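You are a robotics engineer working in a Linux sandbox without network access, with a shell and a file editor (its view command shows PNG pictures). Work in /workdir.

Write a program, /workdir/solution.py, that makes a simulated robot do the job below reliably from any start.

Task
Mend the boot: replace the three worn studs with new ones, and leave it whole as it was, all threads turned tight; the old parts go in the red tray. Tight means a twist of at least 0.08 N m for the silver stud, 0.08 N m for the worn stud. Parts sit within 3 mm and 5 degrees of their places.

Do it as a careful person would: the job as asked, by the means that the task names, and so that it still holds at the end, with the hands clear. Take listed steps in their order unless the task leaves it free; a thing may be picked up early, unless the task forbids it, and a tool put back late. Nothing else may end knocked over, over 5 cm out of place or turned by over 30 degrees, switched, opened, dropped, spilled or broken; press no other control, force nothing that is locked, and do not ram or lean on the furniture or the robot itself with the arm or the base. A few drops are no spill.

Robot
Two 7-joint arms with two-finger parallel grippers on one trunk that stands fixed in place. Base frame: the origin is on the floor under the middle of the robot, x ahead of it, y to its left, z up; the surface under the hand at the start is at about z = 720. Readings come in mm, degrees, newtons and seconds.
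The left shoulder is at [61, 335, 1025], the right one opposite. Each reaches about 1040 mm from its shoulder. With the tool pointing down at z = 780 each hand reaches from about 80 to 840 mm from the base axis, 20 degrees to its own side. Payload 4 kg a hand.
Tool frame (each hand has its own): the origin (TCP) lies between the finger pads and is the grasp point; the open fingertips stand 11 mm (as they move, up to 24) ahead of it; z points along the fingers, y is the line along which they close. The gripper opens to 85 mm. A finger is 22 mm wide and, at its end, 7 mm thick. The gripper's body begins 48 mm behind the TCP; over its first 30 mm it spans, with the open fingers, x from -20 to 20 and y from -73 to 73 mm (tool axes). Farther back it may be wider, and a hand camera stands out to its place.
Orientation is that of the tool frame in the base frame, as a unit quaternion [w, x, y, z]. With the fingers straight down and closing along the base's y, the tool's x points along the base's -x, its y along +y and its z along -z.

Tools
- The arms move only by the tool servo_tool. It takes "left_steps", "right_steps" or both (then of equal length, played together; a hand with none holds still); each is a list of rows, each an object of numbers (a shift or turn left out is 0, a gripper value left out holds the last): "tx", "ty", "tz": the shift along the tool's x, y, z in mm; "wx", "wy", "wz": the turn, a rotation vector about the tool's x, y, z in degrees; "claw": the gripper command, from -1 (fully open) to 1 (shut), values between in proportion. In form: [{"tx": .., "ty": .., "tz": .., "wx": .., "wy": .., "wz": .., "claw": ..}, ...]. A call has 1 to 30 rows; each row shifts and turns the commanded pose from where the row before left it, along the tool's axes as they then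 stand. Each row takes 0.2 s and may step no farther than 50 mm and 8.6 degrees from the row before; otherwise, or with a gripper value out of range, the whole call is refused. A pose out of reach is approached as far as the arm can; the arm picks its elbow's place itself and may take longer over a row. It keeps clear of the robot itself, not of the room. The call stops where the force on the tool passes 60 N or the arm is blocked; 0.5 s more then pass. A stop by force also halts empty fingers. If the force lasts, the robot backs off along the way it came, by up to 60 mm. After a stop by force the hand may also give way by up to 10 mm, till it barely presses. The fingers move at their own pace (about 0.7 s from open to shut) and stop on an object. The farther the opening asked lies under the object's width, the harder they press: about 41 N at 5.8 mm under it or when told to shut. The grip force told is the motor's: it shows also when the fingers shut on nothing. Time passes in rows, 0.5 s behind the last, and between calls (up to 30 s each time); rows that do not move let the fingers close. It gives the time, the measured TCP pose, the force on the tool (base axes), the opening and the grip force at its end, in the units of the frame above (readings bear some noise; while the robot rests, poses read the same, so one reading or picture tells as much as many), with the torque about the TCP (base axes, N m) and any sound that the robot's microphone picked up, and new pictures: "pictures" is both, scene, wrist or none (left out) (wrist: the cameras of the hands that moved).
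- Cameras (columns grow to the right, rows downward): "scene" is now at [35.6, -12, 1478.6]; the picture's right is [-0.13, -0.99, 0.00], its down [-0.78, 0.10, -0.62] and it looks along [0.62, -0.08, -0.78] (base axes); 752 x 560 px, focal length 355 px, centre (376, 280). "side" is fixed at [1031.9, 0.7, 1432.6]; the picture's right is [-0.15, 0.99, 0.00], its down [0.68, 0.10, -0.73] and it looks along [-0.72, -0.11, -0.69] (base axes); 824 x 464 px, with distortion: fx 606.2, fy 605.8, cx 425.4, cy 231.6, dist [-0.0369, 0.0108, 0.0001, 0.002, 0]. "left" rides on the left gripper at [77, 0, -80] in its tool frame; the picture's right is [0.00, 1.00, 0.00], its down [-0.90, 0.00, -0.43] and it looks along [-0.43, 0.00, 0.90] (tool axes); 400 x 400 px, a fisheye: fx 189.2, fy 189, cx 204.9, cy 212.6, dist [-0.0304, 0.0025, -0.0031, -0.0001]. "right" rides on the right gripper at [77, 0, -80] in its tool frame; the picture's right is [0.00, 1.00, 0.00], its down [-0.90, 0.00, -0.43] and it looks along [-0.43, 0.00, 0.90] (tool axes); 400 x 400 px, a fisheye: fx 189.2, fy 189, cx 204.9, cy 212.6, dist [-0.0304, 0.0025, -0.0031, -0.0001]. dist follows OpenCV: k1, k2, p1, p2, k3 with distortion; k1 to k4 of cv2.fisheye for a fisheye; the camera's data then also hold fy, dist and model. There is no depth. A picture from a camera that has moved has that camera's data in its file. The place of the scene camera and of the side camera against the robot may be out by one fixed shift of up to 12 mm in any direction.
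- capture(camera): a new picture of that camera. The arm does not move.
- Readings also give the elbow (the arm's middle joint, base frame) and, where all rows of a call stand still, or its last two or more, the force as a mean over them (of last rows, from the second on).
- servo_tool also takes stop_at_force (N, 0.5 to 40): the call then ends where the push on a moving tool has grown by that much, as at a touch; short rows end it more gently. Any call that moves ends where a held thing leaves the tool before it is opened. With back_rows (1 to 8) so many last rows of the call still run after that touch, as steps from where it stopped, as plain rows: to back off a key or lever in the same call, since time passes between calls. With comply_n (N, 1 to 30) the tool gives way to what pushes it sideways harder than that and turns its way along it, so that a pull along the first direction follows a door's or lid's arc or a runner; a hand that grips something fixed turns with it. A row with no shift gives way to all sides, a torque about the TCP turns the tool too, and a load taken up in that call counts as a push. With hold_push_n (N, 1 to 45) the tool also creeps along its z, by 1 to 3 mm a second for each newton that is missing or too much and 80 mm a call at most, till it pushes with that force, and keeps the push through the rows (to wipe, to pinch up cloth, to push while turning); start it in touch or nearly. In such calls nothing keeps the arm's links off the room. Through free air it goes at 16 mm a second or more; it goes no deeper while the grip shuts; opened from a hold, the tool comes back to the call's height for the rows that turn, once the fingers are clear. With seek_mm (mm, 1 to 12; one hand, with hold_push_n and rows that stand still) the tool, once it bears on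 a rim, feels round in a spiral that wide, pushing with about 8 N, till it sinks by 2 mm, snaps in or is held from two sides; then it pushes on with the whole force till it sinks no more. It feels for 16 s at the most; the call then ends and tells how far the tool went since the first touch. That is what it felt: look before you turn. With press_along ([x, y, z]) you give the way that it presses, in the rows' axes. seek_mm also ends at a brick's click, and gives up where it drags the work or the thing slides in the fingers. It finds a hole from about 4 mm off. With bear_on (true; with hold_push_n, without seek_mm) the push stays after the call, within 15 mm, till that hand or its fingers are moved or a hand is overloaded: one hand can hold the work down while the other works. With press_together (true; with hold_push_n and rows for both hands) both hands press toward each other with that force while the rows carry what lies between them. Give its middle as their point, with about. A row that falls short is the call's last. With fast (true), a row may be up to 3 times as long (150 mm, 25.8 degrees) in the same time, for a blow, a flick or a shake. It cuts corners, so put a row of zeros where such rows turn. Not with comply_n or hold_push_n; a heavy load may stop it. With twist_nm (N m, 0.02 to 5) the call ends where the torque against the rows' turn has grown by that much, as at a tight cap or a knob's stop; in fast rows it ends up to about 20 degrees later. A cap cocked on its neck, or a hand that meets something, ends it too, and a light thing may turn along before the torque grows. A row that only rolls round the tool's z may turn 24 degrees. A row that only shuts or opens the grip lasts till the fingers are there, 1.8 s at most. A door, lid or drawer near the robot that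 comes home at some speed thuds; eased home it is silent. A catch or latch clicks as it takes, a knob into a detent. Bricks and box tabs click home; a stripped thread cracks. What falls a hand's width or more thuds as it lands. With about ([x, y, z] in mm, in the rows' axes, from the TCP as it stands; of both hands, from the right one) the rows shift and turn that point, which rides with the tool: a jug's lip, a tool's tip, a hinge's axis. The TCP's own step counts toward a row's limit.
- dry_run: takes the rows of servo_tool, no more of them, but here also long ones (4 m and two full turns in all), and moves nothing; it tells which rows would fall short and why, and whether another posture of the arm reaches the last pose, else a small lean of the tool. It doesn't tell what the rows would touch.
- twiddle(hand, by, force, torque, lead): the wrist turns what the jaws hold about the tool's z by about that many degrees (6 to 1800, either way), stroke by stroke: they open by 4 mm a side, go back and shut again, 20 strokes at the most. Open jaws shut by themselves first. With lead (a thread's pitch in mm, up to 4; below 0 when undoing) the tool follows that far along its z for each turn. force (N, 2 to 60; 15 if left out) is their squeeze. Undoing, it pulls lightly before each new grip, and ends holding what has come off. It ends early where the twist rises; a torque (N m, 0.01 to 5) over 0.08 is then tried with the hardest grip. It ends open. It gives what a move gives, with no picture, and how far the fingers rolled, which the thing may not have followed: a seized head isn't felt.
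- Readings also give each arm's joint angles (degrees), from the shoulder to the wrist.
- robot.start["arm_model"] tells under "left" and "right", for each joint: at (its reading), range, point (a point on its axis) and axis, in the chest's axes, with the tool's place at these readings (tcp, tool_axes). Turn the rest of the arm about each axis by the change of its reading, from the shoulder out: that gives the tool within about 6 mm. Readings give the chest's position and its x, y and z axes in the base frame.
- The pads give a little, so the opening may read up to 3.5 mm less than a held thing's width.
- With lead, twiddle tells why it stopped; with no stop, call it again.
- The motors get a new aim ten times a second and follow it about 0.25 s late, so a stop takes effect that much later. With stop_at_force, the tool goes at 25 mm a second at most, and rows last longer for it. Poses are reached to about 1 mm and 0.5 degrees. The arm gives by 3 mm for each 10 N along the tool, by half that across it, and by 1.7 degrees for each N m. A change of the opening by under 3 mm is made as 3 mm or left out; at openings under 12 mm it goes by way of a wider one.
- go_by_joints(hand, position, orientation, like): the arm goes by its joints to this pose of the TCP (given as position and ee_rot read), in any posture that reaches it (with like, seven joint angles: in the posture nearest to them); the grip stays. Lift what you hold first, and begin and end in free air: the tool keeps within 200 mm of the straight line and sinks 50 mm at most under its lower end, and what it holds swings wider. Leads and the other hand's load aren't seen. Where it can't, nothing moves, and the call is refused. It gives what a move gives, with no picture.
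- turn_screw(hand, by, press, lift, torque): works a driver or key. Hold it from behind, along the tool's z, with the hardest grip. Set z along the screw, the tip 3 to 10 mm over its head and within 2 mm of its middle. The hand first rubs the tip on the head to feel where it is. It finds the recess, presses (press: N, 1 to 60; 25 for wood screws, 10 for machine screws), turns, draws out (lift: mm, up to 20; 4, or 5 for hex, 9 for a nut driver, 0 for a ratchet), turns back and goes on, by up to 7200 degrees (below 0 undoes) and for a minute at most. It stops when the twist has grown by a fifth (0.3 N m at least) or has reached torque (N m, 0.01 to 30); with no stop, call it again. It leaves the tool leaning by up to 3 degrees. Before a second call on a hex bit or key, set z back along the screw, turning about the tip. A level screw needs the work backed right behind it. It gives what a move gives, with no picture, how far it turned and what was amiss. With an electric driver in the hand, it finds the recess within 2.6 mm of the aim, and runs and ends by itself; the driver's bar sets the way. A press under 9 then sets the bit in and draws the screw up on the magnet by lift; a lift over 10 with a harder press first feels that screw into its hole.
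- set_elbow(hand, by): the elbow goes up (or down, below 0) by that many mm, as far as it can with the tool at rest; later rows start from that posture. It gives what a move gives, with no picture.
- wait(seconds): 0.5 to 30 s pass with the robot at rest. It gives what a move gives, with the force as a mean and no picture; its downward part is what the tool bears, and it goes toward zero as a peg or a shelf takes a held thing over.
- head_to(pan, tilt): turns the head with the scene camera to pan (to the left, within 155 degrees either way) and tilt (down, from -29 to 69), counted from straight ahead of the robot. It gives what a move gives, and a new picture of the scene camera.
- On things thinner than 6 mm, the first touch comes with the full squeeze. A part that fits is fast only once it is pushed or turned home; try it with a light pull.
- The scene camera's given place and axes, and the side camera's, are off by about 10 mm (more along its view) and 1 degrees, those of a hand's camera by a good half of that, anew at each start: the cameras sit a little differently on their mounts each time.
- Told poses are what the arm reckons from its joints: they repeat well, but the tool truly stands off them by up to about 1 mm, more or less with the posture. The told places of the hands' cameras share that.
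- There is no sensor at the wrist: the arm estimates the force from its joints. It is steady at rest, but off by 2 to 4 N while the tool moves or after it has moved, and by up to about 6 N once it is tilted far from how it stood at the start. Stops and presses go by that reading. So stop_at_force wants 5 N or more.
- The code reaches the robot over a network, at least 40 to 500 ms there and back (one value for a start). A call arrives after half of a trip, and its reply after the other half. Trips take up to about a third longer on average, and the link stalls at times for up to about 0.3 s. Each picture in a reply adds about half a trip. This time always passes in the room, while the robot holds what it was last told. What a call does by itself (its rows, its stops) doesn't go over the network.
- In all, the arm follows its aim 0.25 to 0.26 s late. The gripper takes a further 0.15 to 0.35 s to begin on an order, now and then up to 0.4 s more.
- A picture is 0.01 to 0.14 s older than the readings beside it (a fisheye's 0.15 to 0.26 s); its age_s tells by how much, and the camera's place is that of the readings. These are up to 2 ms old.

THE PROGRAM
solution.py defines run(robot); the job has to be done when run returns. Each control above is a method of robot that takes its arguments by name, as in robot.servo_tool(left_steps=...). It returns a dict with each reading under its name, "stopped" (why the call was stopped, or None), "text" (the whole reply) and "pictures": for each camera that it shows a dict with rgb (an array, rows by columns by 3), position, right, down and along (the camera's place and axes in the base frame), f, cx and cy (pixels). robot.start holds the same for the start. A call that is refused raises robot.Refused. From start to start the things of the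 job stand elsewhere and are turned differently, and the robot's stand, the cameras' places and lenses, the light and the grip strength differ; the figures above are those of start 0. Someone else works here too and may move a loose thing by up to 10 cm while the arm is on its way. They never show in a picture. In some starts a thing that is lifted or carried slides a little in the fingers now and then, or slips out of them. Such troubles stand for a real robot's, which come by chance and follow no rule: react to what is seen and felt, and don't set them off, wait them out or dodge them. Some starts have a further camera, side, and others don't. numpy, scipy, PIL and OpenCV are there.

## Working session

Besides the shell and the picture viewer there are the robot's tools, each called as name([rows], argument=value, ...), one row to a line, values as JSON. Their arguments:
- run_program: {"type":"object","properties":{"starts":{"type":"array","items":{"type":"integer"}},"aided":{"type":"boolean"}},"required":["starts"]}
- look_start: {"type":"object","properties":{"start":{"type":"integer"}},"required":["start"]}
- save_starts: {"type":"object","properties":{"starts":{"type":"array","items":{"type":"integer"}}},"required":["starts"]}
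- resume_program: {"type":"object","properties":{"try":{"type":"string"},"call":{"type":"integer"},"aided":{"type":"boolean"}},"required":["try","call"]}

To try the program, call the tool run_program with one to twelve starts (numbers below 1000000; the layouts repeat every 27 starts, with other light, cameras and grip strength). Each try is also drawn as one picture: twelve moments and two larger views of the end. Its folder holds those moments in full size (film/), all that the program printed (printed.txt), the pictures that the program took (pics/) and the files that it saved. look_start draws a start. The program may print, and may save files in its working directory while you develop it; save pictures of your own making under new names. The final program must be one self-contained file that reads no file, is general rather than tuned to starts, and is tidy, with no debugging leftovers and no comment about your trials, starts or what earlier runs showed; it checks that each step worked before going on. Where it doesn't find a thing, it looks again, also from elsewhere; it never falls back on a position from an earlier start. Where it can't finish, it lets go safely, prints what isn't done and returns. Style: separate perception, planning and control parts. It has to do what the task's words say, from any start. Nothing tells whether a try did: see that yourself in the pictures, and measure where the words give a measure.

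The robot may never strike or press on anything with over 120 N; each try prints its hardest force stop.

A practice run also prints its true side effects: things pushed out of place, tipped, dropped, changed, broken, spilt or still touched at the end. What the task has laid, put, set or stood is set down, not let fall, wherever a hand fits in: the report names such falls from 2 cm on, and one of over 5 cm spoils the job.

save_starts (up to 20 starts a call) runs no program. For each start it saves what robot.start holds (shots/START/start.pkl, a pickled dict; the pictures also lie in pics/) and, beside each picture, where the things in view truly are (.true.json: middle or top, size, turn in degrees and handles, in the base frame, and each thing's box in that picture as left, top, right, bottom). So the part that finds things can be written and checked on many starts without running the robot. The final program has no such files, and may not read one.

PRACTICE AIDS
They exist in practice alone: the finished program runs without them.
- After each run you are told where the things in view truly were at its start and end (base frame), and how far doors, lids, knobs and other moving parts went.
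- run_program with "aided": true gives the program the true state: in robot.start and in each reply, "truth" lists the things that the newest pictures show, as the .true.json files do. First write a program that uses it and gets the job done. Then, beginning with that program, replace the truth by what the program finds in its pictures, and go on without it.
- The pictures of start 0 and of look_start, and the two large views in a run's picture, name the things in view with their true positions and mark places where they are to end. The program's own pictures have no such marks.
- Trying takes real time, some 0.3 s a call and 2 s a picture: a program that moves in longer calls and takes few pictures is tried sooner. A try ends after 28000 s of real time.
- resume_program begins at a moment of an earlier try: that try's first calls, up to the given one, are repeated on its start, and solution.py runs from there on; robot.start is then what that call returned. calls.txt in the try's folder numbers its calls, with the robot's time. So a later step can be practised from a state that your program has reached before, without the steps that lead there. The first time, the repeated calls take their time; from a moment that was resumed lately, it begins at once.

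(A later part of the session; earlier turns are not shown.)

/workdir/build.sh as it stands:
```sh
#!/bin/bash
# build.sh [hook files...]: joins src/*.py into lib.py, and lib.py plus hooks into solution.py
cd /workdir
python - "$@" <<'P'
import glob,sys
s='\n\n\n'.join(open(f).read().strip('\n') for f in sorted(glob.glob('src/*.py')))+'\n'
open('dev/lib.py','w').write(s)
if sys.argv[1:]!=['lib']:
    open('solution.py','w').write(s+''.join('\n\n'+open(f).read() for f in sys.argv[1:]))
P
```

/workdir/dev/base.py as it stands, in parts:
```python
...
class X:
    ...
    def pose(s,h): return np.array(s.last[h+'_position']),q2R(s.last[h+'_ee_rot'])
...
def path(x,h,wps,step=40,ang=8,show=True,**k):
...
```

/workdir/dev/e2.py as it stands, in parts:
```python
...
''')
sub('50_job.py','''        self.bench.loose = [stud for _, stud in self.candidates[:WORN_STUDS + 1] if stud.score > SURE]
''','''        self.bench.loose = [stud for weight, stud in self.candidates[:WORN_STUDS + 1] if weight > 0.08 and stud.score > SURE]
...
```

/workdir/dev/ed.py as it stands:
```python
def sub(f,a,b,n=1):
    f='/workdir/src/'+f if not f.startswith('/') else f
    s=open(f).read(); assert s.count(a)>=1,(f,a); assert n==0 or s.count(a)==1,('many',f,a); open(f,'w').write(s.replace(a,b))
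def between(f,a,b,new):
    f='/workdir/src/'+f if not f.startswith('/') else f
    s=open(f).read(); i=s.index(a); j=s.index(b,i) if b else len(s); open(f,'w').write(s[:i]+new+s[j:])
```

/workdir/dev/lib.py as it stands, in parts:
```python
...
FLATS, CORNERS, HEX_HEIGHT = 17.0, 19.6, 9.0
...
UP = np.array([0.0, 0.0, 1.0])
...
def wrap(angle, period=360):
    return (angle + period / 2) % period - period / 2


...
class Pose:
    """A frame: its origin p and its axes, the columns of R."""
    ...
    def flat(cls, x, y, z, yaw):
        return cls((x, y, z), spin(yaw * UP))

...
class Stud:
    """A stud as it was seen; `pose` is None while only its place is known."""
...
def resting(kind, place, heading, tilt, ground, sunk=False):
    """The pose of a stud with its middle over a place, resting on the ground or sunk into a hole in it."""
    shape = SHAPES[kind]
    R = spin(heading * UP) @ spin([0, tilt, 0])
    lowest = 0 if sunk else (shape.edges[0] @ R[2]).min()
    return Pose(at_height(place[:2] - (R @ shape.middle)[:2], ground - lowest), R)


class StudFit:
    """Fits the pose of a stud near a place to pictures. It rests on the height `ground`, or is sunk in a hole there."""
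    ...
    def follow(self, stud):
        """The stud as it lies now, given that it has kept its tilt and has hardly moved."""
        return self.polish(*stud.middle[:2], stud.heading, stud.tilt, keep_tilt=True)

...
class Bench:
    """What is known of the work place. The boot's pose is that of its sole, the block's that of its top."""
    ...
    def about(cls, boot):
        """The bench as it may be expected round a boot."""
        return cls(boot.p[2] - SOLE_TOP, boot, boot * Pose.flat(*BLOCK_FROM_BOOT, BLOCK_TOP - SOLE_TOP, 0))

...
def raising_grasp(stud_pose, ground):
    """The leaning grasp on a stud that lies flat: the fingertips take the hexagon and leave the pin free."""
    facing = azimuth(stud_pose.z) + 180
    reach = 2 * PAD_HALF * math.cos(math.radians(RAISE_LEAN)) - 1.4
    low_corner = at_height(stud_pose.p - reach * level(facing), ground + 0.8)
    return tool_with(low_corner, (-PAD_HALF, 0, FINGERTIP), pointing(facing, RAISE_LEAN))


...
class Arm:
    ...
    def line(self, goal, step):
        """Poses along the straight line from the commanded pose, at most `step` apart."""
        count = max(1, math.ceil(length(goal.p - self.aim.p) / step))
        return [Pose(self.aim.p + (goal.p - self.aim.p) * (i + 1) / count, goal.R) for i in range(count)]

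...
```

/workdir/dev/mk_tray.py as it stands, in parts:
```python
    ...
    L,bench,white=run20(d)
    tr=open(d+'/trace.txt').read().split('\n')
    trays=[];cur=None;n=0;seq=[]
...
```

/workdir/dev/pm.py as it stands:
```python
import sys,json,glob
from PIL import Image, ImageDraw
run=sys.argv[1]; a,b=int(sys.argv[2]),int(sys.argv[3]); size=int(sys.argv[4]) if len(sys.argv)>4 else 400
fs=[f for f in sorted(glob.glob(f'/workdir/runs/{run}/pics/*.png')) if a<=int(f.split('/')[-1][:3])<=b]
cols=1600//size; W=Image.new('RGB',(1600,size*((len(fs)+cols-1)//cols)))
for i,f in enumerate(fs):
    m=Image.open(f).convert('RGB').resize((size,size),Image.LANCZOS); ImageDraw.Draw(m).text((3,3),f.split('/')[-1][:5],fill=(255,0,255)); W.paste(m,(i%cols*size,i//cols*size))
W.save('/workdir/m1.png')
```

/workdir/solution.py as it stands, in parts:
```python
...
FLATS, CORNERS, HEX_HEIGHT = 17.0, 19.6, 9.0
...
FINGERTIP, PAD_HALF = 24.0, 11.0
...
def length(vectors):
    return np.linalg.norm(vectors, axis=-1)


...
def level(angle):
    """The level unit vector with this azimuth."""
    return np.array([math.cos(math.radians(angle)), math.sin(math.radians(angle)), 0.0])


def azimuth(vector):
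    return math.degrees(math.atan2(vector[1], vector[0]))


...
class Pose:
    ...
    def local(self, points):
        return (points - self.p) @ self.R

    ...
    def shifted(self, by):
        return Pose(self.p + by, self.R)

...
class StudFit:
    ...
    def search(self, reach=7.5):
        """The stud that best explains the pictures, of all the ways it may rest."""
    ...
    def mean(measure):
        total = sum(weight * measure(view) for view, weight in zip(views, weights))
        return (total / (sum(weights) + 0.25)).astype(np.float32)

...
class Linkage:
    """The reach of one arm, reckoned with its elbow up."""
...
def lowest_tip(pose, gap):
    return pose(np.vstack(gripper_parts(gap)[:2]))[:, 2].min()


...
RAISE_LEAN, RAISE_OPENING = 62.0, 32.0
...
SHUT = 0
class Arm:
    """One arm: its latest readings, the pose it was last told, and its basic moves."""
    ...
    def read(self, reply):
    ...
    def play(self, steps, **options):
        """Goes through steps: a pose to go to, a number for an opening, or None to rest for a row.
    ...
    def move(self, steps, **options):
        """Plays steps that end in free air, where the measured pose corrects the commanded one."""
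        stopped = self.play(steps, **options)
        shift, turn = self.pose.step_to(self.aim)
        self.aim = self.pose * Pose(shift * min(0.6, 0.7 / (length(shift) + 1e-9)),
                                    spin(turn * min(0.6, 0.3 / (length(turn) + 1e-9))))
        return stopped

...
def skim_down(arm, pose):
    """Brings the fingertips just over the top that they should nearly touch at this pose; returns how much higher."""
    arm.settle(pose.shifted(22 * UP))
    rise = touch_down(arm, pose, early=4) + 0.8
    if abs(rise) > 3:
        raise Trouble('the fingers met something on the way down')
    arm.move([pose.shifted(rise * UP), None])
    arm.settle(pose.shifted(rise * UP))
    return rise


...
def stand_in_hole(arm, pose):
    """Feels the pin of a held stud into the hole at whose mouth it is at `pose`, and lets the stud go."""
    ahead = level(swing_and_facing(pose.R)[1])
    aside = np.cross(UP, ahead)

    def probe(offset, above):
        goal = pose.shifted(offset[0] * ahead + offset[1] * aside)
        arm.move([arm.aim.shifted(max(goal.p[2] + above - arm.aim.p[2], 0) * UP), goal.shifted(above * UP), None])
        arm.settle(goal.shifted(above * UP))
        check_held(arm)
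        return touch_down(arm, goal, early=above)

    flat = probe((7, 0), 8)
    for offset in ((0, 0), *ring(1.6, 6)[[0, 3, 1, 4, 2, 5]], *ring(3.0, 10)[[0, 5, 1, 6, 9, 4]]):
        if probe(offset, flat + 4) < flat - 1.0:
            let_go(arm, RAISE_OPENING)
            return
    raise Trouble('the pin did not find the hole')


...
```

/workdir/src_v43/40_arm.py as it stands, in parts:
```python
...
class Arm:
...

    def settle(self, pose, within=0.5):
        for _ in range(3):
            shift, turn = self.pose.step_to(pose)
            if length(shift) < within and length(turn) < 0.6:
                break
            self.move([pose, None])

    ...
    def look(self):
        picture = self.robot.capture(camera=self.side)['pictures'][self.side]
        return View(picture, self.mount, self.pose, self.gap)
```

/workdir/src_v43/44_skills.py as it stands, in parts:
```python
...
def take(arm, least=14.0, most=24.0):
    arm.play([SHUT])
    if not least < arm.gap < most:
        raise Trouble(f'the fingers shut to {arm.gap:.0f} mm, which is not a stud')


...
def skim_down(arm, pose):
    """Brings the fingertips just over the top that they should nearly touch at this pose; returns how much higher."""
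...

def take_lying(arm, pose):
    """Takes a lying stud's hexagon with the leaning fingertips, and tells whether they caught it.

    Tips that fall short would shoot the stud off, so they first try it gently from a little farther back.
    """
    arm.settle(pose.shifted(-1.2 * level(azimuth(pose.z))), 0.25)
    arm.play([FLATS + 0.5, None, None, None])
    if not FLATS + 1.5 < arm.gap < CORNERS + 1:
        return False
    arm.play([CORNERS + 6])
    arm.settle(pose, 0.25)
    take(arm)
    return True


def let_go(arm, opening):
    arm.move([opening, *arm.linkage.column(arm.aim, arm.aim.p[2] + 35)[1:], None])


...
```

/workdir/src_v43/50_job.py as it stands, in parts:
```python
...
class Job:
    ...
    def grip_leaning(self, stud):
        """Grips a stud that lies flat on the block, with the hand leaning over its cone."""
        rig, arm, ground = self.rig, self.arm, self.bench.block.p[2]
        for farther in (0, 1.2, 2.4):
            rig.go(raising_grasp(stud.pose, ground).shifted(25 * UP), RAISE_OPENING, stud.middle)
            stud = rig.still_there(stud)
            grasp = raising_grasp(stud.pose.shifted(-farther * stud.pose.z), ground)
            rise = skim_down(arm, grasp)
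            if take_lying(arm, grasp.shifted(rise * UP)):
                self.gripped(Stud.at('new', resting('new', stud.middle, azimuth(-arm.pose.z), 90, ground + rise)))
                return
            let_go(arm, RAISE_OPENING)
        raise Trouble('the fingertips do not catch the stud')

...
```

```bash
cd /workdir && python dev/pm.py 043_start193 540 611 320; sed -n 488,514p runs/043_start193/calls.txt
```

```text
488 1168.9 s servo_tool
489 1169.2 s capture
490 1172.4 s servo_tool
491 1175.9 s go_by_joints
492 1181.6 s servo_tool
493 1181.9 s capture
494 1183.2 s servo_tool
495 1184.4 s servo_tool
496 1185.6 s servo_tool
497 1187.4 s servo_tool
498 1190.5 s servo_tool
499 1191.6 s servo_tool
500 1192.8 s servo_tool
501 1194.0 s servo_tool
502 1195.2 s servo_tool
503 1197.0 s servo_tool
504 1198.1 s servo_tool
505 1199.3 s servo_tool
506 1200.4 s servo_tool
507 1201.6 s servo_tool
508 1202.9 s servo_tool
509 1204.8 s servo_tool
510 1207.0 s servo_tool
511 1209.4 s servo_tool
512 1215.7 s go_by_joints
513 1220.8 s servo_tool
514 1221.1 s capture
```

View /workdir/m1.png

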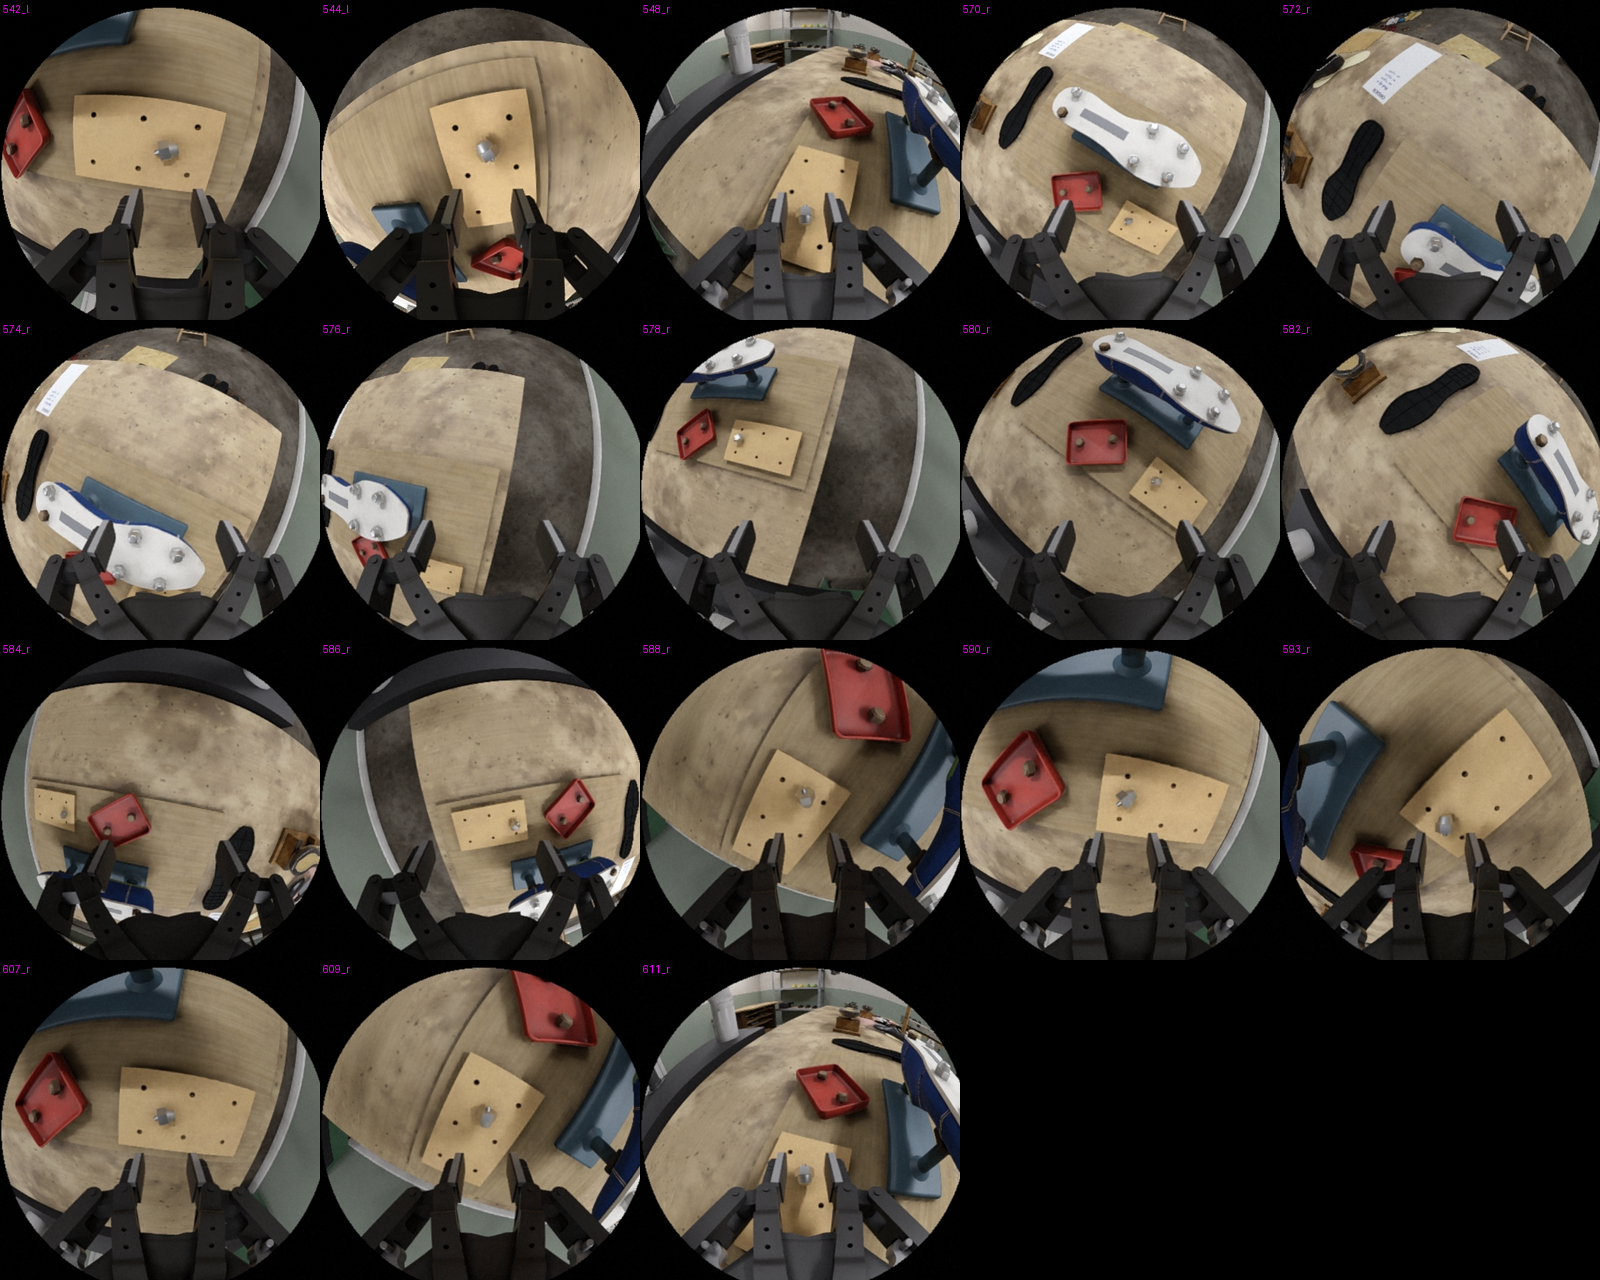

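```bash
cd /workdir && cp solution.py /tmp/clean43.py && cat > dev/hook_sq4.py <<'P'
def _true(robot, arm, tag):
    o = robot.capture(camera='right')
    S = [t for t in o['truth'] if t['name'] == 'silver stud' and t['centre'][2] < 800]
    t = min(S, key=lambda t: length(np.array(t['centre']) - arm.pose.p))
    print(tag, 'gap', arm.gap, 'true', t['centre'], t['tilt'], 'in tool', arm.pose.local(np.array(t['centre'])).round(1), arm.pose.p, 'low', lowest_tip(arm.pose, arm.gap).round(1), arm.force)
def run(robot):
    arm = Arm.__new__(Arm); arm.robot, arm.side, arm.mirror = robot, 'right', np.ones(7)
    arm.linkage = Linkage((61, -335, 1025)); arm.parked = arm.closed = False; arm.load = None
    arm.read(robot.wait(seconds=0.5)); arm.aim = arm.pose
    _true(robot, arm, 'start')
    start = arm.pose; way = level(azimuth(arm.pose.z))
    arm.play([17.5, None, None, None]); _true(robot, arm, 'gentle')
    arm.play([CORNERS + 6]); _true(robot, arm, 'open')
    for i in range(3):
        arm.move([start.shifted(1.2 * way), None]); _true(robot, arm, 'move')
    arm.play([17.5, None, None, None]); _true(robot, arm, 'gentle')
    arm.play([SHUT]); _true(robot, arm, 'shut')
P
./build.sh dev/hook_sq4.py
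```

```text
(no output)
```

resume_program(try="043_start193", call=502, aided=true)

```text
start 193: the program ran to its end; ended at 1210 s after 16 calls; force stops 0; side effects: stud is still touched; picture: runs/044_start193/film.png
truly, at the start (base frame, mm): silver stud middle [520.0, -206.0, 737.0], turned 83.0 degrees; silver stud middle [686.0, 143.0, 858.0], turned -90.0 degrees; silver stud middle [634.0, 0.0, 858.0], turned -90.0 degrees; silver stud middle [767.0, 76.0, 737.0], turned -62.0 degrees; silver stud middle [624.0, -137.0, 737.0], turned -34.0 degrees; silver stud middle [693.0, -57.0, 858.0], turned -90.0 degrees; worn stud middle [644.0, 143.0, 856.0], turned -90.0 degrees; worn stud middle [693.0, 0.0, 856.0], turned -90.0 degrees; worn stud middle [641.0, -57.0, 856.0], turned -90.0 degrees; stud tray top [512.0, 72.0, 733.0], turned 127.0 degrees; red tray middle [512.0, 72.0, 740.0], turned 127.0 degrees; blue football boot middle [665.0, 35.0, 790.0], turned -90.0 degrees; stud changing board middle [615.0, 35.0, 730.0], turned -90.0 degrees
truly, at the end (base frame, mm): silver stud middle [640.0, -59.0, 858.0], turned -72.0 degrees; silver stud middle [686.0, 141.0, 858.0], turned -90.0 degrees; silver stud middle [633.0, -2.0, 858.0], turned -90.0 degrees; silver stud middle [515.0, -140.0, 749.0], turned -92.0 degrees; silver stud middle [692.0, -2.0, 858.0], turned -158.0 degrees; silver stud middle [692.0, -59.0, 858.0], turned -90.0 degrees; worn stud middle [644.0, 141.0, 856.0], turned -90.0 degrees; worn stud middle [535.0, 47.0, 741.0], turned -79.0 degrees; worn stud middle [492.0, 98.0, 742.0], turned -143.0 degrees; stud tray top [512.0, 71.0, 733.0], turned 127.0 degrees; stud changing board middle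 [615.0, 34.0, 730.0], turned -90.0 degrees; red tray middle [512.0, 71.0, 740.0], turned 127.0 degrees; blue football boot middle [665.0, 33.0, 790.0], turned -90.0 degrees; lasted black shoe middle [515.0, 640.0, 786.0], turned -90.0 degrees; soling cradle middle [515.0, 640.0, 754.0], turned -90.0 degrees; new rubber outsole middle [620.0, 370.0, 731.0], turned -180.0 degrees
start gap 31.7 true [515.0, -140.0, 749.0] 91 in tool [-2.2  0.  24.9] [ 521.6 -159.8  762.7] low 741.7 [2.3 3.6 2.3]
gentle gap 19.1 true [514.0, -140.0, 749.0] 91 in tool [-2.2 -0.7 25.2] [ 521.6 -159.8  762.8] low 741.8 [1.6 3.6 2.8]
open gap 25.1 true [514.0, -140.0, 749.0] 91 in tool [-2.1 -0.7 25.2] [ 521.6 -159.8  762.7] low 741.7 [1.8 3.6 2.3]
move gap 25.1 true [514.0, -140.0, 749.0] 91 in tool [-2.6 -0.9 24.3] [ 521.5 -158.8  762.7] low 741.7 [1.8 3.2 2.3]
move gap 25.1 true [514.0, -140.0, 749.0] 91 in tool [-2.1 -1.2 24.6] [ 521.7 -159.2  762.5] low 741.5 [1.7 3.9 2.6]
move gap 25.1 true [514.0, -140.0, 749.0] 91 in tool [-2.  -1.1 24.4] [ 521.6 -159.1  762.3] low 741.3 [1.6 4.  2.7]
gentle gap 19.1 true [515.0, -140.0, 749.0] 92 in tool [-2.3 -0.1 24.1] [ 521.5 -159.1  762.4] low 741.4 [1.5 3.8 3. ]
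shut gap 19.1 true [515.0, -140.0, 749.0] 92 in tool [-2.3 -0.2 24.1] [ 521.6 -159.1  762.4] low 741.4 [1.7 3.8 2.8]
```

```bash
cd /workdir && python - <<'P'
s=open('dev/hook_sq4.py').read()
s=s[:s.index("    start = arm.pose")]+"    arm.play([SHUT]); _true(robot, arm, 'shut')\n"
open('dev/hook_sq5.py','w').write(s)
P
./build.sh dev/hook_sq5.py
```

```text
(no output)
```

resume_program(try="043_start193", call=507, aided=true)

```text
start 193: the program ran to its end; ended at 1205 s after 4 calls; force stops 0; side effects: none; picture: runs/045_start193/film.png
truly, at the start (base frame, mm): silver stud middle [520.0, -206.0, 737.0], turned 83.0 degrees; silver stud middle [686.0, 143.0, 858.0], turned -90.0 degrees; silver stud middle [634.0, 0.0, 858.0], turned -90.0 degrees; silver stud middle [767.0, 76.0, 737.0], turned -62.0 degrees; silver stud middle [624.0, -137.0, 737.0], turned -34.0 degrees; silver stud middle [693.0, -57.0, 858.0], turned -90.0 degrees; worn stud middle [644.0, 143.0, 856.0], turned -90.0 degrees; worn stud middle [693.0, 0.0, 856.0], turned -90.0 degrees; worn stud middle [641.0, -57.0, 856.0], turned -90.0 degrees; stud tray top [512.0, 72.0, 733.0], turned 127.0 degrees; red tray middle [512.0, 72.0, 740.0], turned 127.0 degrees; blue football boot middle [665.0, 35.0, 790.0], turned -90.0 degrees; stud changing board middle [615.0, 35.0, 730.0], turned -90.0 degrees
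truly, at the end (base frame, mm): silver stud middle [640.0, -59.0, 858.0], turned -72.0 degrees; silver stud middle [686.0, 141.0, 858.0], turned -90.0 degrees; silver stud middle [633.0, -2.0, 858.0], turned -90.0 degrees; silver stud middle [510.0, -109.0, 749.0], turned 124.0 degrees; silver stud middle [692.0, -2.0, 858.0], turned -158.0 degrees; silver stud middle [692.0, -59.0, 858.0], turned -90.0 degrees; worn stud middle [644.0, 141.0, 856.0], turned -90.0 degrees; worn stud middle [535.0, 47.0, 741.0], turned -79.0 degrees; worn stud middle [492.0, 98.0, 742.0], turned -143.0 degrees; stud tray top [512.0, 71.0, 733.0], turned 127.0 degrees; stud changing board middle [615.0, 34.0, 730.0], turned -90.0 degrees; red tray middle [512.0, 71.0, 740.0], turned 127.0 degrees; blue football boot middle [665.0, 33.0, 790.0], turned -90.0 degrees; lasted black shoe middle [515.0, 640.0, 786.0], turned -90.0 degrees; soling cradle middle [515.0, 640.0, 754.0], turned -90.0 degrees; new rubber outsole middle [620.0, 370.0, 731.0], turned -180.0 degrees
start gap 25.1 true [514.0, -140.0, 749.0] 91 in tool [-2.1 -1.  25.1] [ 521.7 -159.8  762.5] low 741.5 [1.3 2.6 2.8]
shut gap 0.0 true [510.0, -109.0, 749.0] 91 in tool [12.2  5.1 52.1] [ 521.6 -159.7  762.4] low 741.5 [1.7 3.  3. ]
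```

```bash
cd /workdir && python - <<'P'
s=open('dev/hook_sq4.py').read()
s=s[:s.index("    start = arm.pose")]+'''    way = level(azimuth(arm.pose.z)); start = arm.pose.p
    arm.play([25])
    for steps in ([0.6] * 4, [-1.2] * 2, [1.2, 0.4, 0.4], [-2.0], [0.4] * 5, [-2.0], [0, 0], [1.2, 0, 0]):
        out = []
        for s in steps:
            arm.play([arm.aim.shifted(s * way), None]); out.append(f'{s:+.1f}>{(arm.pose.p - start) @ way:.2f}/{arm.pose.p[2] - start[2]:.1f}')
        print(*out)
'''
open('dev/hook_sq5.py','w').write(s)
P
./build.sh dev/hook_sq5.py
```

```text
(no output)
```

resume_program(try="043_start193", call=502, aided=true)

```text
start 193: the program ran to its end; ended at 1223 s after 24 calls; force stops 0; side effects: none; picture: runs/046_start193/film.png
truly, at the start (base frame, mm): silver stud middle [520.0, -206.0, 737.0], turned 83.0 degrees; silver stud middle [686.0, 143.0, 858.0], turned -90.0 degrees; silver stud middle [634.0, 0.0, 858.0], turned -90.0 degrees; silver stud middle [767.0, 76.0, 737.0], turned -62.0 degrees; silver stud middle [624.0, -137.0, 737.0], turned -34.0 degrees; silver stud middle [693.0, -57.0, 858.0], turned -90.0 degrees; worn stud middle [644.0, 143.0, 856.0], turned -90.0 degrees; worn stud middle [693.0, 0.0, 856.0], turned -90.0 degrees; worn stud middle [641.0, -57.0, 856.0], turned -90.0 degrees; stud tray top [512.0, 72.0, 733.0], turned 127.0 degrees; red tray middle [512.0, 72.0, 740.0], turned 127.0 degrees; blue football boot middle [665.0, 35.0, 790.0], turned -90.0 degrees; stud changing board middle [615.0, 35.0, 730.0], turned -90.0 degrees
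truly, at the end (base frame, mm): silver stud middle [640.0, -59.0, 858.0], turned -72.0 degrees; silver stud middle [686.0, 141.0, 858.0], turned -90.0 degrees; silver stud middle [633.0, -2.0, 858.0], turned -90.0 degrees; silver stud middle [515.0, -140.0, 749.0], turned -69.0 degrees; silver stud middle [692.0, -2.0, 858.0], turned -158.0 degrees; silver stud middle [692.0, -59.0, 858.0], turned -90.0 degrees; worn stud middle [644.0, 141.0, 856.0], turned -90.0 degrees; worn stud middle [535.0, 47.0, 741.0], turned -79.0 degrees; worn stud middle [492.0, 98.0, 742.0], turned -143.0 degrees; stud tray top [512.0, 71.0, 733.0], turned 127.0 degrees; stud changing board middle [615.0, 34.0, 730.0], turned -90.0 degrees; red tray middle [512.0, 71.0, 740.0], turned 127.0 degrees; blue football boot middle [665.0, 33.0, 790.0], turned -90.0 degrees; lasted black shoe middle [515.0, 640.0, 786.0], turned -90.0 degrees; soling cradle middle [515.0, 640.0, 754.0], turned -90.0 degrees; new rubber outsole middle [620.0, 370.0, 731.0], turned -180.0 degrees
start gap 31.7 true [515.0, -140.0, 749.0] 91 in tool [-2.2  0.  24.9] [ 521.6 -159.8  762.7] low 741.7 [2.3 3.6 2.3]
+0.6>-0.03/0.0 +0.6>0.89/-0.1 +0.6>0.85/-0.1 +0.6>1.71/0.1
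-1.2>0.70/0.0 -1.2>-0.25/0.2
+1.2>0.98/0.1 +0.4>0.76/0.1 +0.4>1.77/0.1
-2.0>-0.51/0.0
+0.4>-0.38/0.0 +0.4>1.04/0.0 +0.4>0.82/0.0 +0.4>0.85/0.0 +0.4>1.87/0.1
-2.0>-0.35/-0.2
+0.0>-0.22/-0.2 +0.0>-0.22/-0.2
+1.2>0.70/-0.1 +0.0>0.57/-0.1 +0.0>0.57/-0.1
```

```bash
cd /workdir && python - <<'P'
import sys; sys.path.insert(0,'dev')
from ed import *
between('44_skills.py','def take_lying(','def let_go(','''def take_lying(arm):
    """Takes a lying stud's hexagon with the leaning fingertips, and tells whether they caught it.

    Tips that fall short would shoot the stud off, so they try it gently first, and then shut a little farther on.
    """
    arm.play([FLATS + 0.5, None, None, None])
    if not FLATS + 1.5 < arm.gap < CORNERS + 1:
        return False
    tried, ahead = arm.pose.p, level(azimuth(arm.pose.z))
    arm.play([CORNERS + 6])
    for _ in range(5):
        if (arm.pose.p - tried) @ ahead < 0.7:
            arm.play([arm.aim.shifted(0.6 * ahead), None])
    take(arm)
    return True


''')
sub('50_job.py','for farther in (0, 1.2, 2.4):','for short in (1.0, -0.5, -2.0):')
sub('50_job.py','''            grasp = raising_grasp(stud.pose.shifted(-farther * stud.pose.z), ground)
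            rise = skim_down(arm, grasp)
            if take_lying(arm, grasp.shifted(rise * UP)):
''','''            rise = skim_down(arm, raising_grasp(stud.pose.shifted(short * stud.pose.z), ground))
            if take_lying(arm):
''')
sub('40_arm.py','def settle(self, pose, within=0.5):','def settle(self, pose):')
sub('40_arm.py','if length(shift) < within and','if length(shift) < 0.5 and')
P
grep -n "settle(" src/*.py
cat > dev/hook_sq3.py <<'P'
def _true(robot, arm):
    o = robot.capture(camera='right')
    S = [t for t in o['truth'] if t['name'] == 'silver stud' and t['centre'][2] < 800]
    t = min(S, key=lambda t: length(np.array(t['centre']) - arm.pose.p))
    return np.array(t['centre'])
def run(robot):
    arm = Arm.__new__(Arm); arm.robot, arm.side, arm.mirror = robot, 'right', np.ones(7)
    arm.linkage = Linkage((61, -335, 1025)); arm.parked = arm.closed = False; arm.load = None
    arm.read(robot.wait(seconds=0.5)); arm.aim = arm.pose
    arm.mount = np.array(MOUNT)
    bench = Bench.about(Pose.flat(665, -15, 852, -90))
    stud = Stud.at('new', resting('new', np.array(PLACE), HEADING, 93, 741))
    stud = StudFit([arm.look()], 'new', stud.middle, bench).follow(stud)
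    for short in TRIALS:
        arm.move([raising_grasp(stud.pose, 741).shifted(25 * UP), None, None])
        stud = StudFit([arm.look()], 'new', stud.middle, bench).follow(stud)
        before = _true(robot, arm)
        pose = raising_grasp(stud.pose, 741); way = level(azimuth(pose.z))
        rise = skim_down(arm, raising_grasp(stud.pose.shifted(short * stud.pose.z), 741))
        at = (arm.pose.p - pose.p) @ way
        try: r = take_lying(arm)
        except Trouble as t: r = t
        text = f'{r} {arm.gap} end {(arm.pose.p - pose.p) @ way:.1f}'
        let_go(arm, 32)
        after = _true(robot, arm)
        now = max((StudFit([v], 'new', after, bench).follow(Stud.at('new', resting('new', after, stud.heading + d, 93, 741))) for v in [arm.look()] for d in (0, -25, 25)), key=lambda s: s.score)
        print(f'{short} at {at:.1f} {text} moved {length(after - before):.0f} {wrap(now.heading - stud.heading):.0f}')
        if length(after - before) > 25 or abs(wrap(now.heading - HEADING)) > 45: break
        stud = now
MOUNT, PLACE, HEADING = [0.8, 2.4, -9.7, 0.6, 0.2, -0.1], (514.9, -137.8, 749.3), -236
TRIALS = [1.0, 1.0, 1.2, 1.2, 1.4, 1.0, 0.8, 1.6, 1.0, 1.2, 1.0, 1.4, 1.0, 1.3, 1.0, 1.5, 1.1, 1.0, 1.2, 1.0]
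P
./build.sh dev/hook_sq3.py
```

```text
src/40_arm.py:81:    def settle(self, pose):
src/44_skills.py:15:    arm.settle(pose.shifted(3 * UP))
src/44_skills.py:50:    arm.settle(pose.shifted(22 * UP))
src/44_skills.py:55:    arm.settle(pose.shifted(rise * UP))
src/44_skills.py:102:        arm.settle(goal.shifted(above * UP))
src/44_skills.py:151:        arm.settle(contact.shifted(SLIDE * UP))
```

resume_program(try="033_start172", call=62, aided=true)

```text
start 172: the program ran to its end; ended at 192 s after 53 calls; force stops 0; side effects: none; picture: runs/047_start172/film.png
truly, at the start (base frame, mm): silver stud middle [532.0, -56.0, 737.0], turned 61.0 degrees; silver stud middle [686.0, 93.0, 858.0], turned -90.0 degrees; silver stud middle [634.0, -50.0, 858.0], turned -90.0 degrees; silver stud middle [757.0, 11.0, 737.0], turned 81.0 degrees; silver stud middle [576.0, -245.0, 737.0], turned -31.0 degrees; silver stud middle [693.0, -107.0, 858.0], turned -90.0 degrees; worn stud middle [644.0, 93.0, 856.0], turned -90.0 degrees; worn stud middle [693.0, -50.0, 856.0], turned -90.0 degrees; worn stud middle [641.0, -107.0, 856.0], turned -90.0 degrees; stud tray top [515.0, 155.0, 733.0], turned -90.0 degrees; red tray middle [515.0, 155.0, 740.0], turned -90.0 degrees; new rubber outsole middle [620.0, 320.0, 731.0], turned -180.0 degrees; blue football boot middle [665.0, -15.0, 790.0], turned -90.0 degrees; stud changing board middle [615.0, -15.0, 730.0], turned -90.0 degrees
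truly, at the end (base frame, mm): silver stud middle [529.0, -149.0, 749.0], turned -105.0 degrees; silver stud middle [686.0, 93.0, 858.0], turned -90.0 degrees; silver stud middle [634.0, -50.0, 858.0], turned -90.0 degrees; silver stud middle [757.0, 11.0, 737.0], turned 81.0 degrees; silver stud middle [576.0, -245.0, 737.0], turned -31.0 degrees; silver stud middle [693.0, -107.0, 858.0], turned -90.0 degrees; worn stud middle [644.0, 93.0, 856.0], turned -90.0 degrees; worn stud middle [693.0, -50.0, 856.0], turned -90.0 degrees; worn stud middle [641.0, -107.0, 856.0], turned -90.0 degrees; stud tray top [515.0, 155.0, 733.0], turned -90.0 degrees; stud changing board middle [615.0, -15.0, 730.0], turned -90.0 degrees; blue football boot middle [665.0, -15.0, 790.0], turned -90.0 degrees; lasted black shoe middle [515.0, 590.0, 786.0], turned -90.0 degrees; red tray middle [515.0, 155.0, 740.0], turned -90.0 degrees; soling cradle middle [515.0, 590.0, 754.0], turned -90.0 degrees; new rubber outsole middle [620.0, 320.0, 731.0], turned -180.0 degrees
1.0 at -0.4 True 19.2 end 1.2 moved 1 -3
1.0 at -0.8 the fingers shut to 0 mm, which is not a stud 0.0 end 0.2 moved 17 -37
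1.2 at -1.0 False 21.1 end -0.9 moved 1 -39
```

```bash
cd /workdir && cat > dev/t_sink.py <<'P'
import glob,re,numpy as np
rows=[]
for f in sorted(glob.glob('/workdir/runs/*/trace.txt')):
    run=f.split('/')[-2]; sol=open(f.replace('trace.txt','solution.py')).read()
    m=re.search(r'reach = 2 \* PAD_HALF \* math.cos\(math.radians\(RAISE_LEAN\)\) - ([\d.]+)',sol)
    L=open(f).read().split('\n'); out=[]
    for i,l in enumerate(L):
        if l.startswith(' > stand_in_hole'):
            v=[]
            for k in L[i+1:]:
                if k.startswith('>>') or k.startswith('!!'): break
                if k.startswith('  = touch_down'): v.append(float(k.split()[-1]))
            if len(v)>1 and not k.startswith('!!'): out.append((v[0],round(v[0]-v[-1],1),len(v)-1)); rows.append((m and m.group(1),*out[-1]))
            elif 'did not find' in k: out.append(('FAIL',v))
    if out and m: print(run,m.group(1),out)
for key in set(r[0] for r in rows):
    a=np.array([r[1:] for r in rows if r[0]==key],float); print(key,len(a),a.mean(0).round(2),a.std(0).round(2),np.percentile(a[:,1],[0,2,10,50,90,98,100]),np.percentile(a[:,0],[0,2,10,50,90,98,100]))
P
python dev/t_sink.py | tail -70 | cut -c1-200
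```

```text
015_start3 1.4 [(-0.7, 2.2, 1)]
016_start0 1.4 [(0.5, 3.4, 1), (0.6, 3.6, 1)]
016_start3 1.4 [(-0.1, 3.4, 1)]
016_start55 1.4 [(-0.3, 3.1, 1), (-0.4, 3.0, 1), (-0.3, 3.3, 1)]
016_start56 1.4 [(-0.9, 1.9, 1), (-0.4, 3.7, 1)]
016_start58 1.4 [(0.9, 4.0, 1), (-1.5, 1.9, 1)]
016_start59 1.4 [(0.8, 3.8, 1), (0.2, 4.0, 1)]
016_start60 1.4 [(-1.3, 1.7, 5)]
016_start69 1.4 [(0.4, 3.3, 1)]
016_start7 1.4 [(-0.5, 3.2, 1)]
019_start0 1.4 [(0.7, 3.5, 1), (-0.9, 2.0, 3), (0.5, 3.4, 1)]
019_start3 1.4 [(-0.3, 3.1, 1), (0.8, 3.3, 1), (-0.2, 3.1, 1)]
019_start56 1.4 [(-0.1, 3.5, 1), (-0.7, 2.8, 1), (-0.6, 3.0, 1)]
019_start58 1.4 [(1.0, 4.7, 1), (0.5, 4.0, 1), (1.3, 4.3, 1)]
019_start59 1.4 [(-1.4, 2.5, 1), (-0.7, 2.8, 3), (0.9, 4.4, 1)]
019_start60 1.4 [(-0.9, 2.8, 1), (-0.9, 2.9, 1), (-1.1, 2.7, 1)]
019_start64 1.4 [(0.4, 3.7, 1), (-0.2, 3.4, 1)]
019_start69 1.4 [(0.8, 3.7, 1), (1.0, 4.8, 1), (0.3, 3.5, 1)]
019_start7 1.4 [(-1.1, 2.5, 1), (-1.0, 2.3, 1), (-0.6, 2.7, 1)]
019_start70 1.4 [(0.1, 3.5, 1), (-0.6, 3.1, 1), (0.3, 3.7, 1)]
020_start11 1.4 [(-0.9, 2.3, 1), (1.4, 4.6, 1), (0.7, 4.1, 1)]
020_start12 1.4 [(-0.7, 2.4, 1)]
020_start13 1.4 [(0.9, 3.6, 1), (0.9, 3.6, 1), (-1.4, 2.3, 1), (-0.3, 2.8, 1)]
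020_start14 1.4 [(0.5, 3.9, 1), (-0.1, 3.2, 1)]
020_start17 1.4 [(0.6, 4.1, 1)]
020_start19 1.4 [(-0.6, 3.2, 1), (-1.8, 2.2, 3), (-0.6, 3.2, 1)]
020_start20 1.4 [(0.4, 3.0, 1), (1.5, 4.2, 1)]
020_start21 1.4 [(0.6, 4.3, 1)]
020_start22 1.4 [(0.6, 2.0, 1), (-0.7, 3.3, 2), (-0.0, 2.1, 1)]
020_start23 1.4 [(-0.6, 2.4, 1)]
020_start8 1.4 [('FAIL', [-1.6, -1.7, -1.8, -2.9, -1.8, -2.7, -1.7, -1.5, -1.8, -2.9, -1.4, -1.7, -1.7, -2.0]), (-0.9, 2.4, 3)]
020_start9 1.4 [(-0.7, 2.7, 1), (-0.2, 3.1, 1)]
022_start100 1.4 [(-0.6, 3.3, 1), (-0.1, 3.5, 1), (-0.5, 2.8, 1)]
022_start101 1.4 [(0.5, 4.0, 1), (-0.8, 2.8, 1), (-1.2, 2.6, 1)]
022_start102 1.4 [(0.7, 3.7, 1), (-0.9, 2.9, 1), (0.3, 3.9, 1)]
022_start103 1.4 [(-0.2, 3.3, 1), (-0.2, 3.2, 1), (-0.0, 3.9, 1)]
022_start104 1.4 [(-0.1, 2.9, 1), (-0.1, 2.8, 1), (-0.1, 2.7, 1)]
022_start105 1.4 [(-1.1, 1.7, 1), (-0.7, 3.2, 1), (-0.7, 2.4, 1)]
022_start106 1.4 [(-0.6, 3.2, 1), (-0.3, 3.4, 1), (-0.5, 2.4, 1)]
022_start107 1.4 [(0.7, 3.8, 1), (0.9, 3.9, 1), (0.5, 3.9, 1)]
022_start108 1.4 [(1.2, 4.2, 1), (-0.7, 1.6, 1), (0.8, 4.0, 1)]
022_start109 1.4 [(-0.6, 3.2, 1), (-0.2, 3.7, 1), (-0.6, 3.3, 1)]
022_start110 1.4 [(-0.2, 3.6, 1), (0.2, 2.2, 1), (-0.5, 2.6, 1)]
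022_start111 1.4 [(0.2, 3.2, 1), (0.4, 4.0, 1), (1.0, 3.8, 1)]
023_start112 1.4 [(0.6, 3.7, 1)]
023_start113 1.4 [(-0.3, 3.0, 1)]
023_start114 1.4 [(1.5, 4.2, 2), (0.8, 3.7, 5)]
023_start115 1.4 [(-0.9, 1.9, 1), (0.0, 3.3, 1)]
023_start116 1.4 [(1.7, 4.8, 1)]
023_start117 1.4 [(-1.0, 2.5, 1), (-0.5, 2.8, 1)]
023_start118 1.4 [(0.1, 4.1, 1)]
023_start119 1.4 [(1.0, 4.0, 1)]
023_start120 1.4 [(0.6, 4.6, 1)]
023_start121 1.4 [(-0.4, 2.3, 1)]
023_start122 1.4 [(-1.1, 2.3, 3), (-0.9, 3.0, 3)]
023_start123 1.4 [(-1.6, 1.7, 1), (-1.4, 2.3, 1)]
029_start19 1.4 [(-1.1, 2.4, 1)]
029_start21 1.4 [(0.1, 3.5, 1), (-1.0, 2.0, 1), (0.9, 4.7, 1)]
029_start22 1.4 [(0.4, 4.0, 1), (0.3, 3.6, 1), (-0.1, 3.4, 1)]
029_start34 1.4 [(0.4, 3.8, 1)]
029_start49 1.4 [(0.4, 4.1, 1)]
029_start61 1.4 [(-0.2, 2.9, 1)]
029_start7 1.4 [(-1.3, 2.1, 1)]
029_start76 1.4 [(-0.2, 3.3, 1)]
1.4 134 [-0.11  3.21  1.16] [0.76 0.74 0.64] [1.6  1.7  2.2  3.25 4.1  4.7  4.8 ] [-1.8   -1.434 -1.07  -0.2    0.9    1.434  1.7  ]
```

```bash
cd /workdir && cat > dev/hook_sq6.py <<'P'
def _true(robot, arm):
    o = robot.capture(camera='right')
    S = [t for t in o['truth'] if t['name'] == 'silver stud' and t['centre'][2] < 800]
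    t = min(S, key=lambda t: length(np.array(t['centre']) - arm.pose.p))
    return np.array(t['centre']), t['tilt']
def run(robot):
    arm = Arm.__new__(Arm); arm.robot, arm.side, arm.mirror = robot, 'right', np.ones(7)
    arm.linkage = Linkage((61, -335, 1025)); arm.parked = arm.closed = False; arm.load = None
    arm.read(robot.wait(seconds=0.5)); arm.aim = arm.pose
    arm.mount = np.array(MOUNT)
    bench = Bench.about(Pose.flat(665, -15, 852, -90))
    stud = Stud.at('new', resting('new', np.array(PLACE), HEADING, 93, 741))
    stud = StudFit([arm.look()], 'new', stud.middle, bench).follow(stud)
    for short, aside, turn, gap in TRIALS:
        way = level(stud.heading + 180)
        wrong = resting('new', stud.middle - short * way + aside * np.cross(UP, way), stud.heading + turn, 93, 741)
        pose = raising_grasp(wrong, 741); way = level(azimuth(pose.z))
        arm.move([pose.shifted(25 * UP - 9 * way), None, None])
        rise = skim_down(arm, pose.shifted(-9 * way)); pose = pose.shifted(rise * UP)
        arm.play([gap, None]); g = arm.gap
        arm.move([*arm.line(pose.shifted(-3.5 * way), 1.5), None]); pushed = arm.pose; g2 = arm.gap; f = arm.force
        tilt = _true(robot, arm)[1]
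        arm.move([32, pushed.shifted(25 * UP + 6 * way), None, None])
        after = _true(robot, arm)[0]
        now = max((StudFit([v], 'new', after, bench).follow(Stud.at('new', resting('new', after, stud.heading + d, 93, 741))) for v in [arm.look()] for d in (0, -25, 25)), key=lambda s: s.score)
        off = raising_grasp(now.pose, 741).p - pushed.p
        print(f'{short} {aside} {turn} gap {g} {g2} tilt {tilt} moved {(now.middle - stud.middle) @ way:.1f} | to nominal {off @ way:.1f} aside {pushed.local(now.middle)[1]:.1f} turn {wrap(now.heading - azimuth(-pushed.z)):.0f} low {lowest_tip(pushed, g2):.1f}')
        if length(after - stud.middle) > 25 or abs(wrap(now.heading - HEADING)) > 45: break
        stud = now
MOUNT, PLACE, HEADING = [0.8, 2.4, -9.7, 0.6, 0.2, -0.1], (514.9, -137.8, 749.3), -236
TRIALS = [(0, 0, 0, 15.5), (-1, 0, 0, 15.5), (-3, 0, 0, 15.5), (0.5, 0, 0, 15.5), (-1, 1.2, 0, 15.5), (-1, -1.2, 0, 15.5), (-1, 0, 5, 15.5), (-1, 0, -5, 15.5), (-1, 0, 0, 16.5), (-1, 0, 0, 14.5), (-1, 1.5, 5, 15), (-1, -1.5, -5, 15)]
P
./build.sh dev/hook_sq6.py
```

```text
(no output)
```

resume_program(try="033_start172", call=62, aided=true)

```text
start 172: the program ran to its end; ended at 327 s after 168 calls; force stops 0; side effects: none; picture: runs/048_start172/film.png
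truly, at the start (base frame, mm): silver stud middle [532.0, -56.0, 737.0], turned 61.0 degrees; silver stud middle [686.0, 93.0, 858.0], turned -90.0 degrees; silver stud middle [634.0, -50.0, 858.0], turned -90.0 degrees; silver stud middle [757.0, 11.0, 737.0], turned 81.0 degrees; silver stud middle [576.0, -245.0, 737.0], turned -31.0 degrees; silver stud middle [693.0, -107.0, 858.0], turned -90.0 degrees; worn stud middle [644.0, 93.0, 856.0], turned -90.0 degrees; worn stud middle [693.0, -50.0, 856.0], turned -90.0 degrees; worn stud middle [641.0, -107.0, 856.0], turned -90.0 degrees; stud tray top [515.0, 155.0, 733.0], turned -90.0 degrees; red tray middle [515.0, 155.0, 740.0], turned -90.0 degrees; new rubber outsole middle [620.0, 320.0, 731.0], turned -180.0 degrees; blue football boot middle [665.0, -15.0, 790.0], turned -90.0 degrees; stud changing board middle [615.0, -15.0, 730.0], turned -90.0 degrees
truly, at the end (base frame, mm): silver stud middle [531.0, -150.0, 749.0], turned 137.0 degrees; silver stud middle [686.0, 93.0, 858.0], turned -90.0 degrees; silver stud middle [634.0, -50.0, 858.0], turned -90.0 degrees; silver stud middle [757.0, 11.0, 737.0], turned 81.0 degrees; silver stud middle [576.0, -245.0, 737.0], turned -31.0 degrees; silver stud middle [693.0, -107.0, 858.0], turned -90.0 degrees; worn stud middle [644.0, 93.0, 856.0], turned -90.0 degrees; worn stud middle [693.0, -50.0, 856.0], turned -90.0 degrees; worn stud middle [641.0, -107.0, 856.0], turned -90.0 degrees; stud tray top [515.0, 155.0, 733.0], turned -90.0 degrees; stud changing board middle [615.0, -15.0, 730.0], turned -90.0 degrees; blue football boot middle [665.0, -15.0, 790.0], turned -90.0 degrees; lasted black shoe middle [515.0, 590.0, 786.0], turned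 -90.0 degrees; soling cradle middle [515.0, 590.0, 754.0], turned -90.0 degrees; red tray middle [515.0, 155.0, 740.0], turned -90.0 degrees; new rubber outsole middle [620.0, 320.0, 731.0], turned -180.0 degrees
0 0 0 gap 15.6 15.6 tilt 91 moved 1.4 | to nominal 4.7 aside -0.5 turn 2 low 740.9
-1 0 0 gap 15.6 15.6 tilt 91 moved 1.0 | to nominal 3.8 aside -0.1 turn 1 low 741.3
-3 0 0 gap 15.6 15.6 tilt 91 moved 3.8 | to nominal 4.5 aside -0.6 turn 1 low 741.5
0.5 0 0 gap 15.6 15.6 tilt 91 moved 0.4 | to nominal 4.8 aside 0.1 turn 3 low 741.0
-1 1.2 0 gap 15.1 15.6 tilt 91 moved 1.4 | to nominal 3.8 aside -0.1 turn 4 low 741.2
-1 -1.2 0 gap 15.6 15.6 tilt 91 moved 1.4 | to nominal 4.0 aside -0.6 turn 0 low 740.9
-1 0 5 gap 15.6 15.6 tilt 91 moved 1.3 | to nominal 4.3 aside -0.8 turn -3 low 741.1
-1 0 -5 gap 15.6 15.6 tilt 91 moved 1.4 | to nominal 4.0 aside 0.1 turn 6 low 741.3
-1 0 0 gap 16.3 16.3 tilt 91 moved 0.9 | to nominal 3.7 aside -0.3 turn 1 low 741.3
-1 0 0 gap 14.4 14.4 tilt 91 moved 2.1 | to nominal 4.5 aside -0.5 turn 0 low 741.3
-1 1.5 5 gap 14.4 14.4 tilt 91 moved 2.3 | to nominal 4.9 aside -0.3 turn -4 low 741.5
-1 -1.5 -5 gap 14.4 14.4 tilt 91 moved 1.8 | to nominal 4.6 aside -0.6 turn 2 low 741.2
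```

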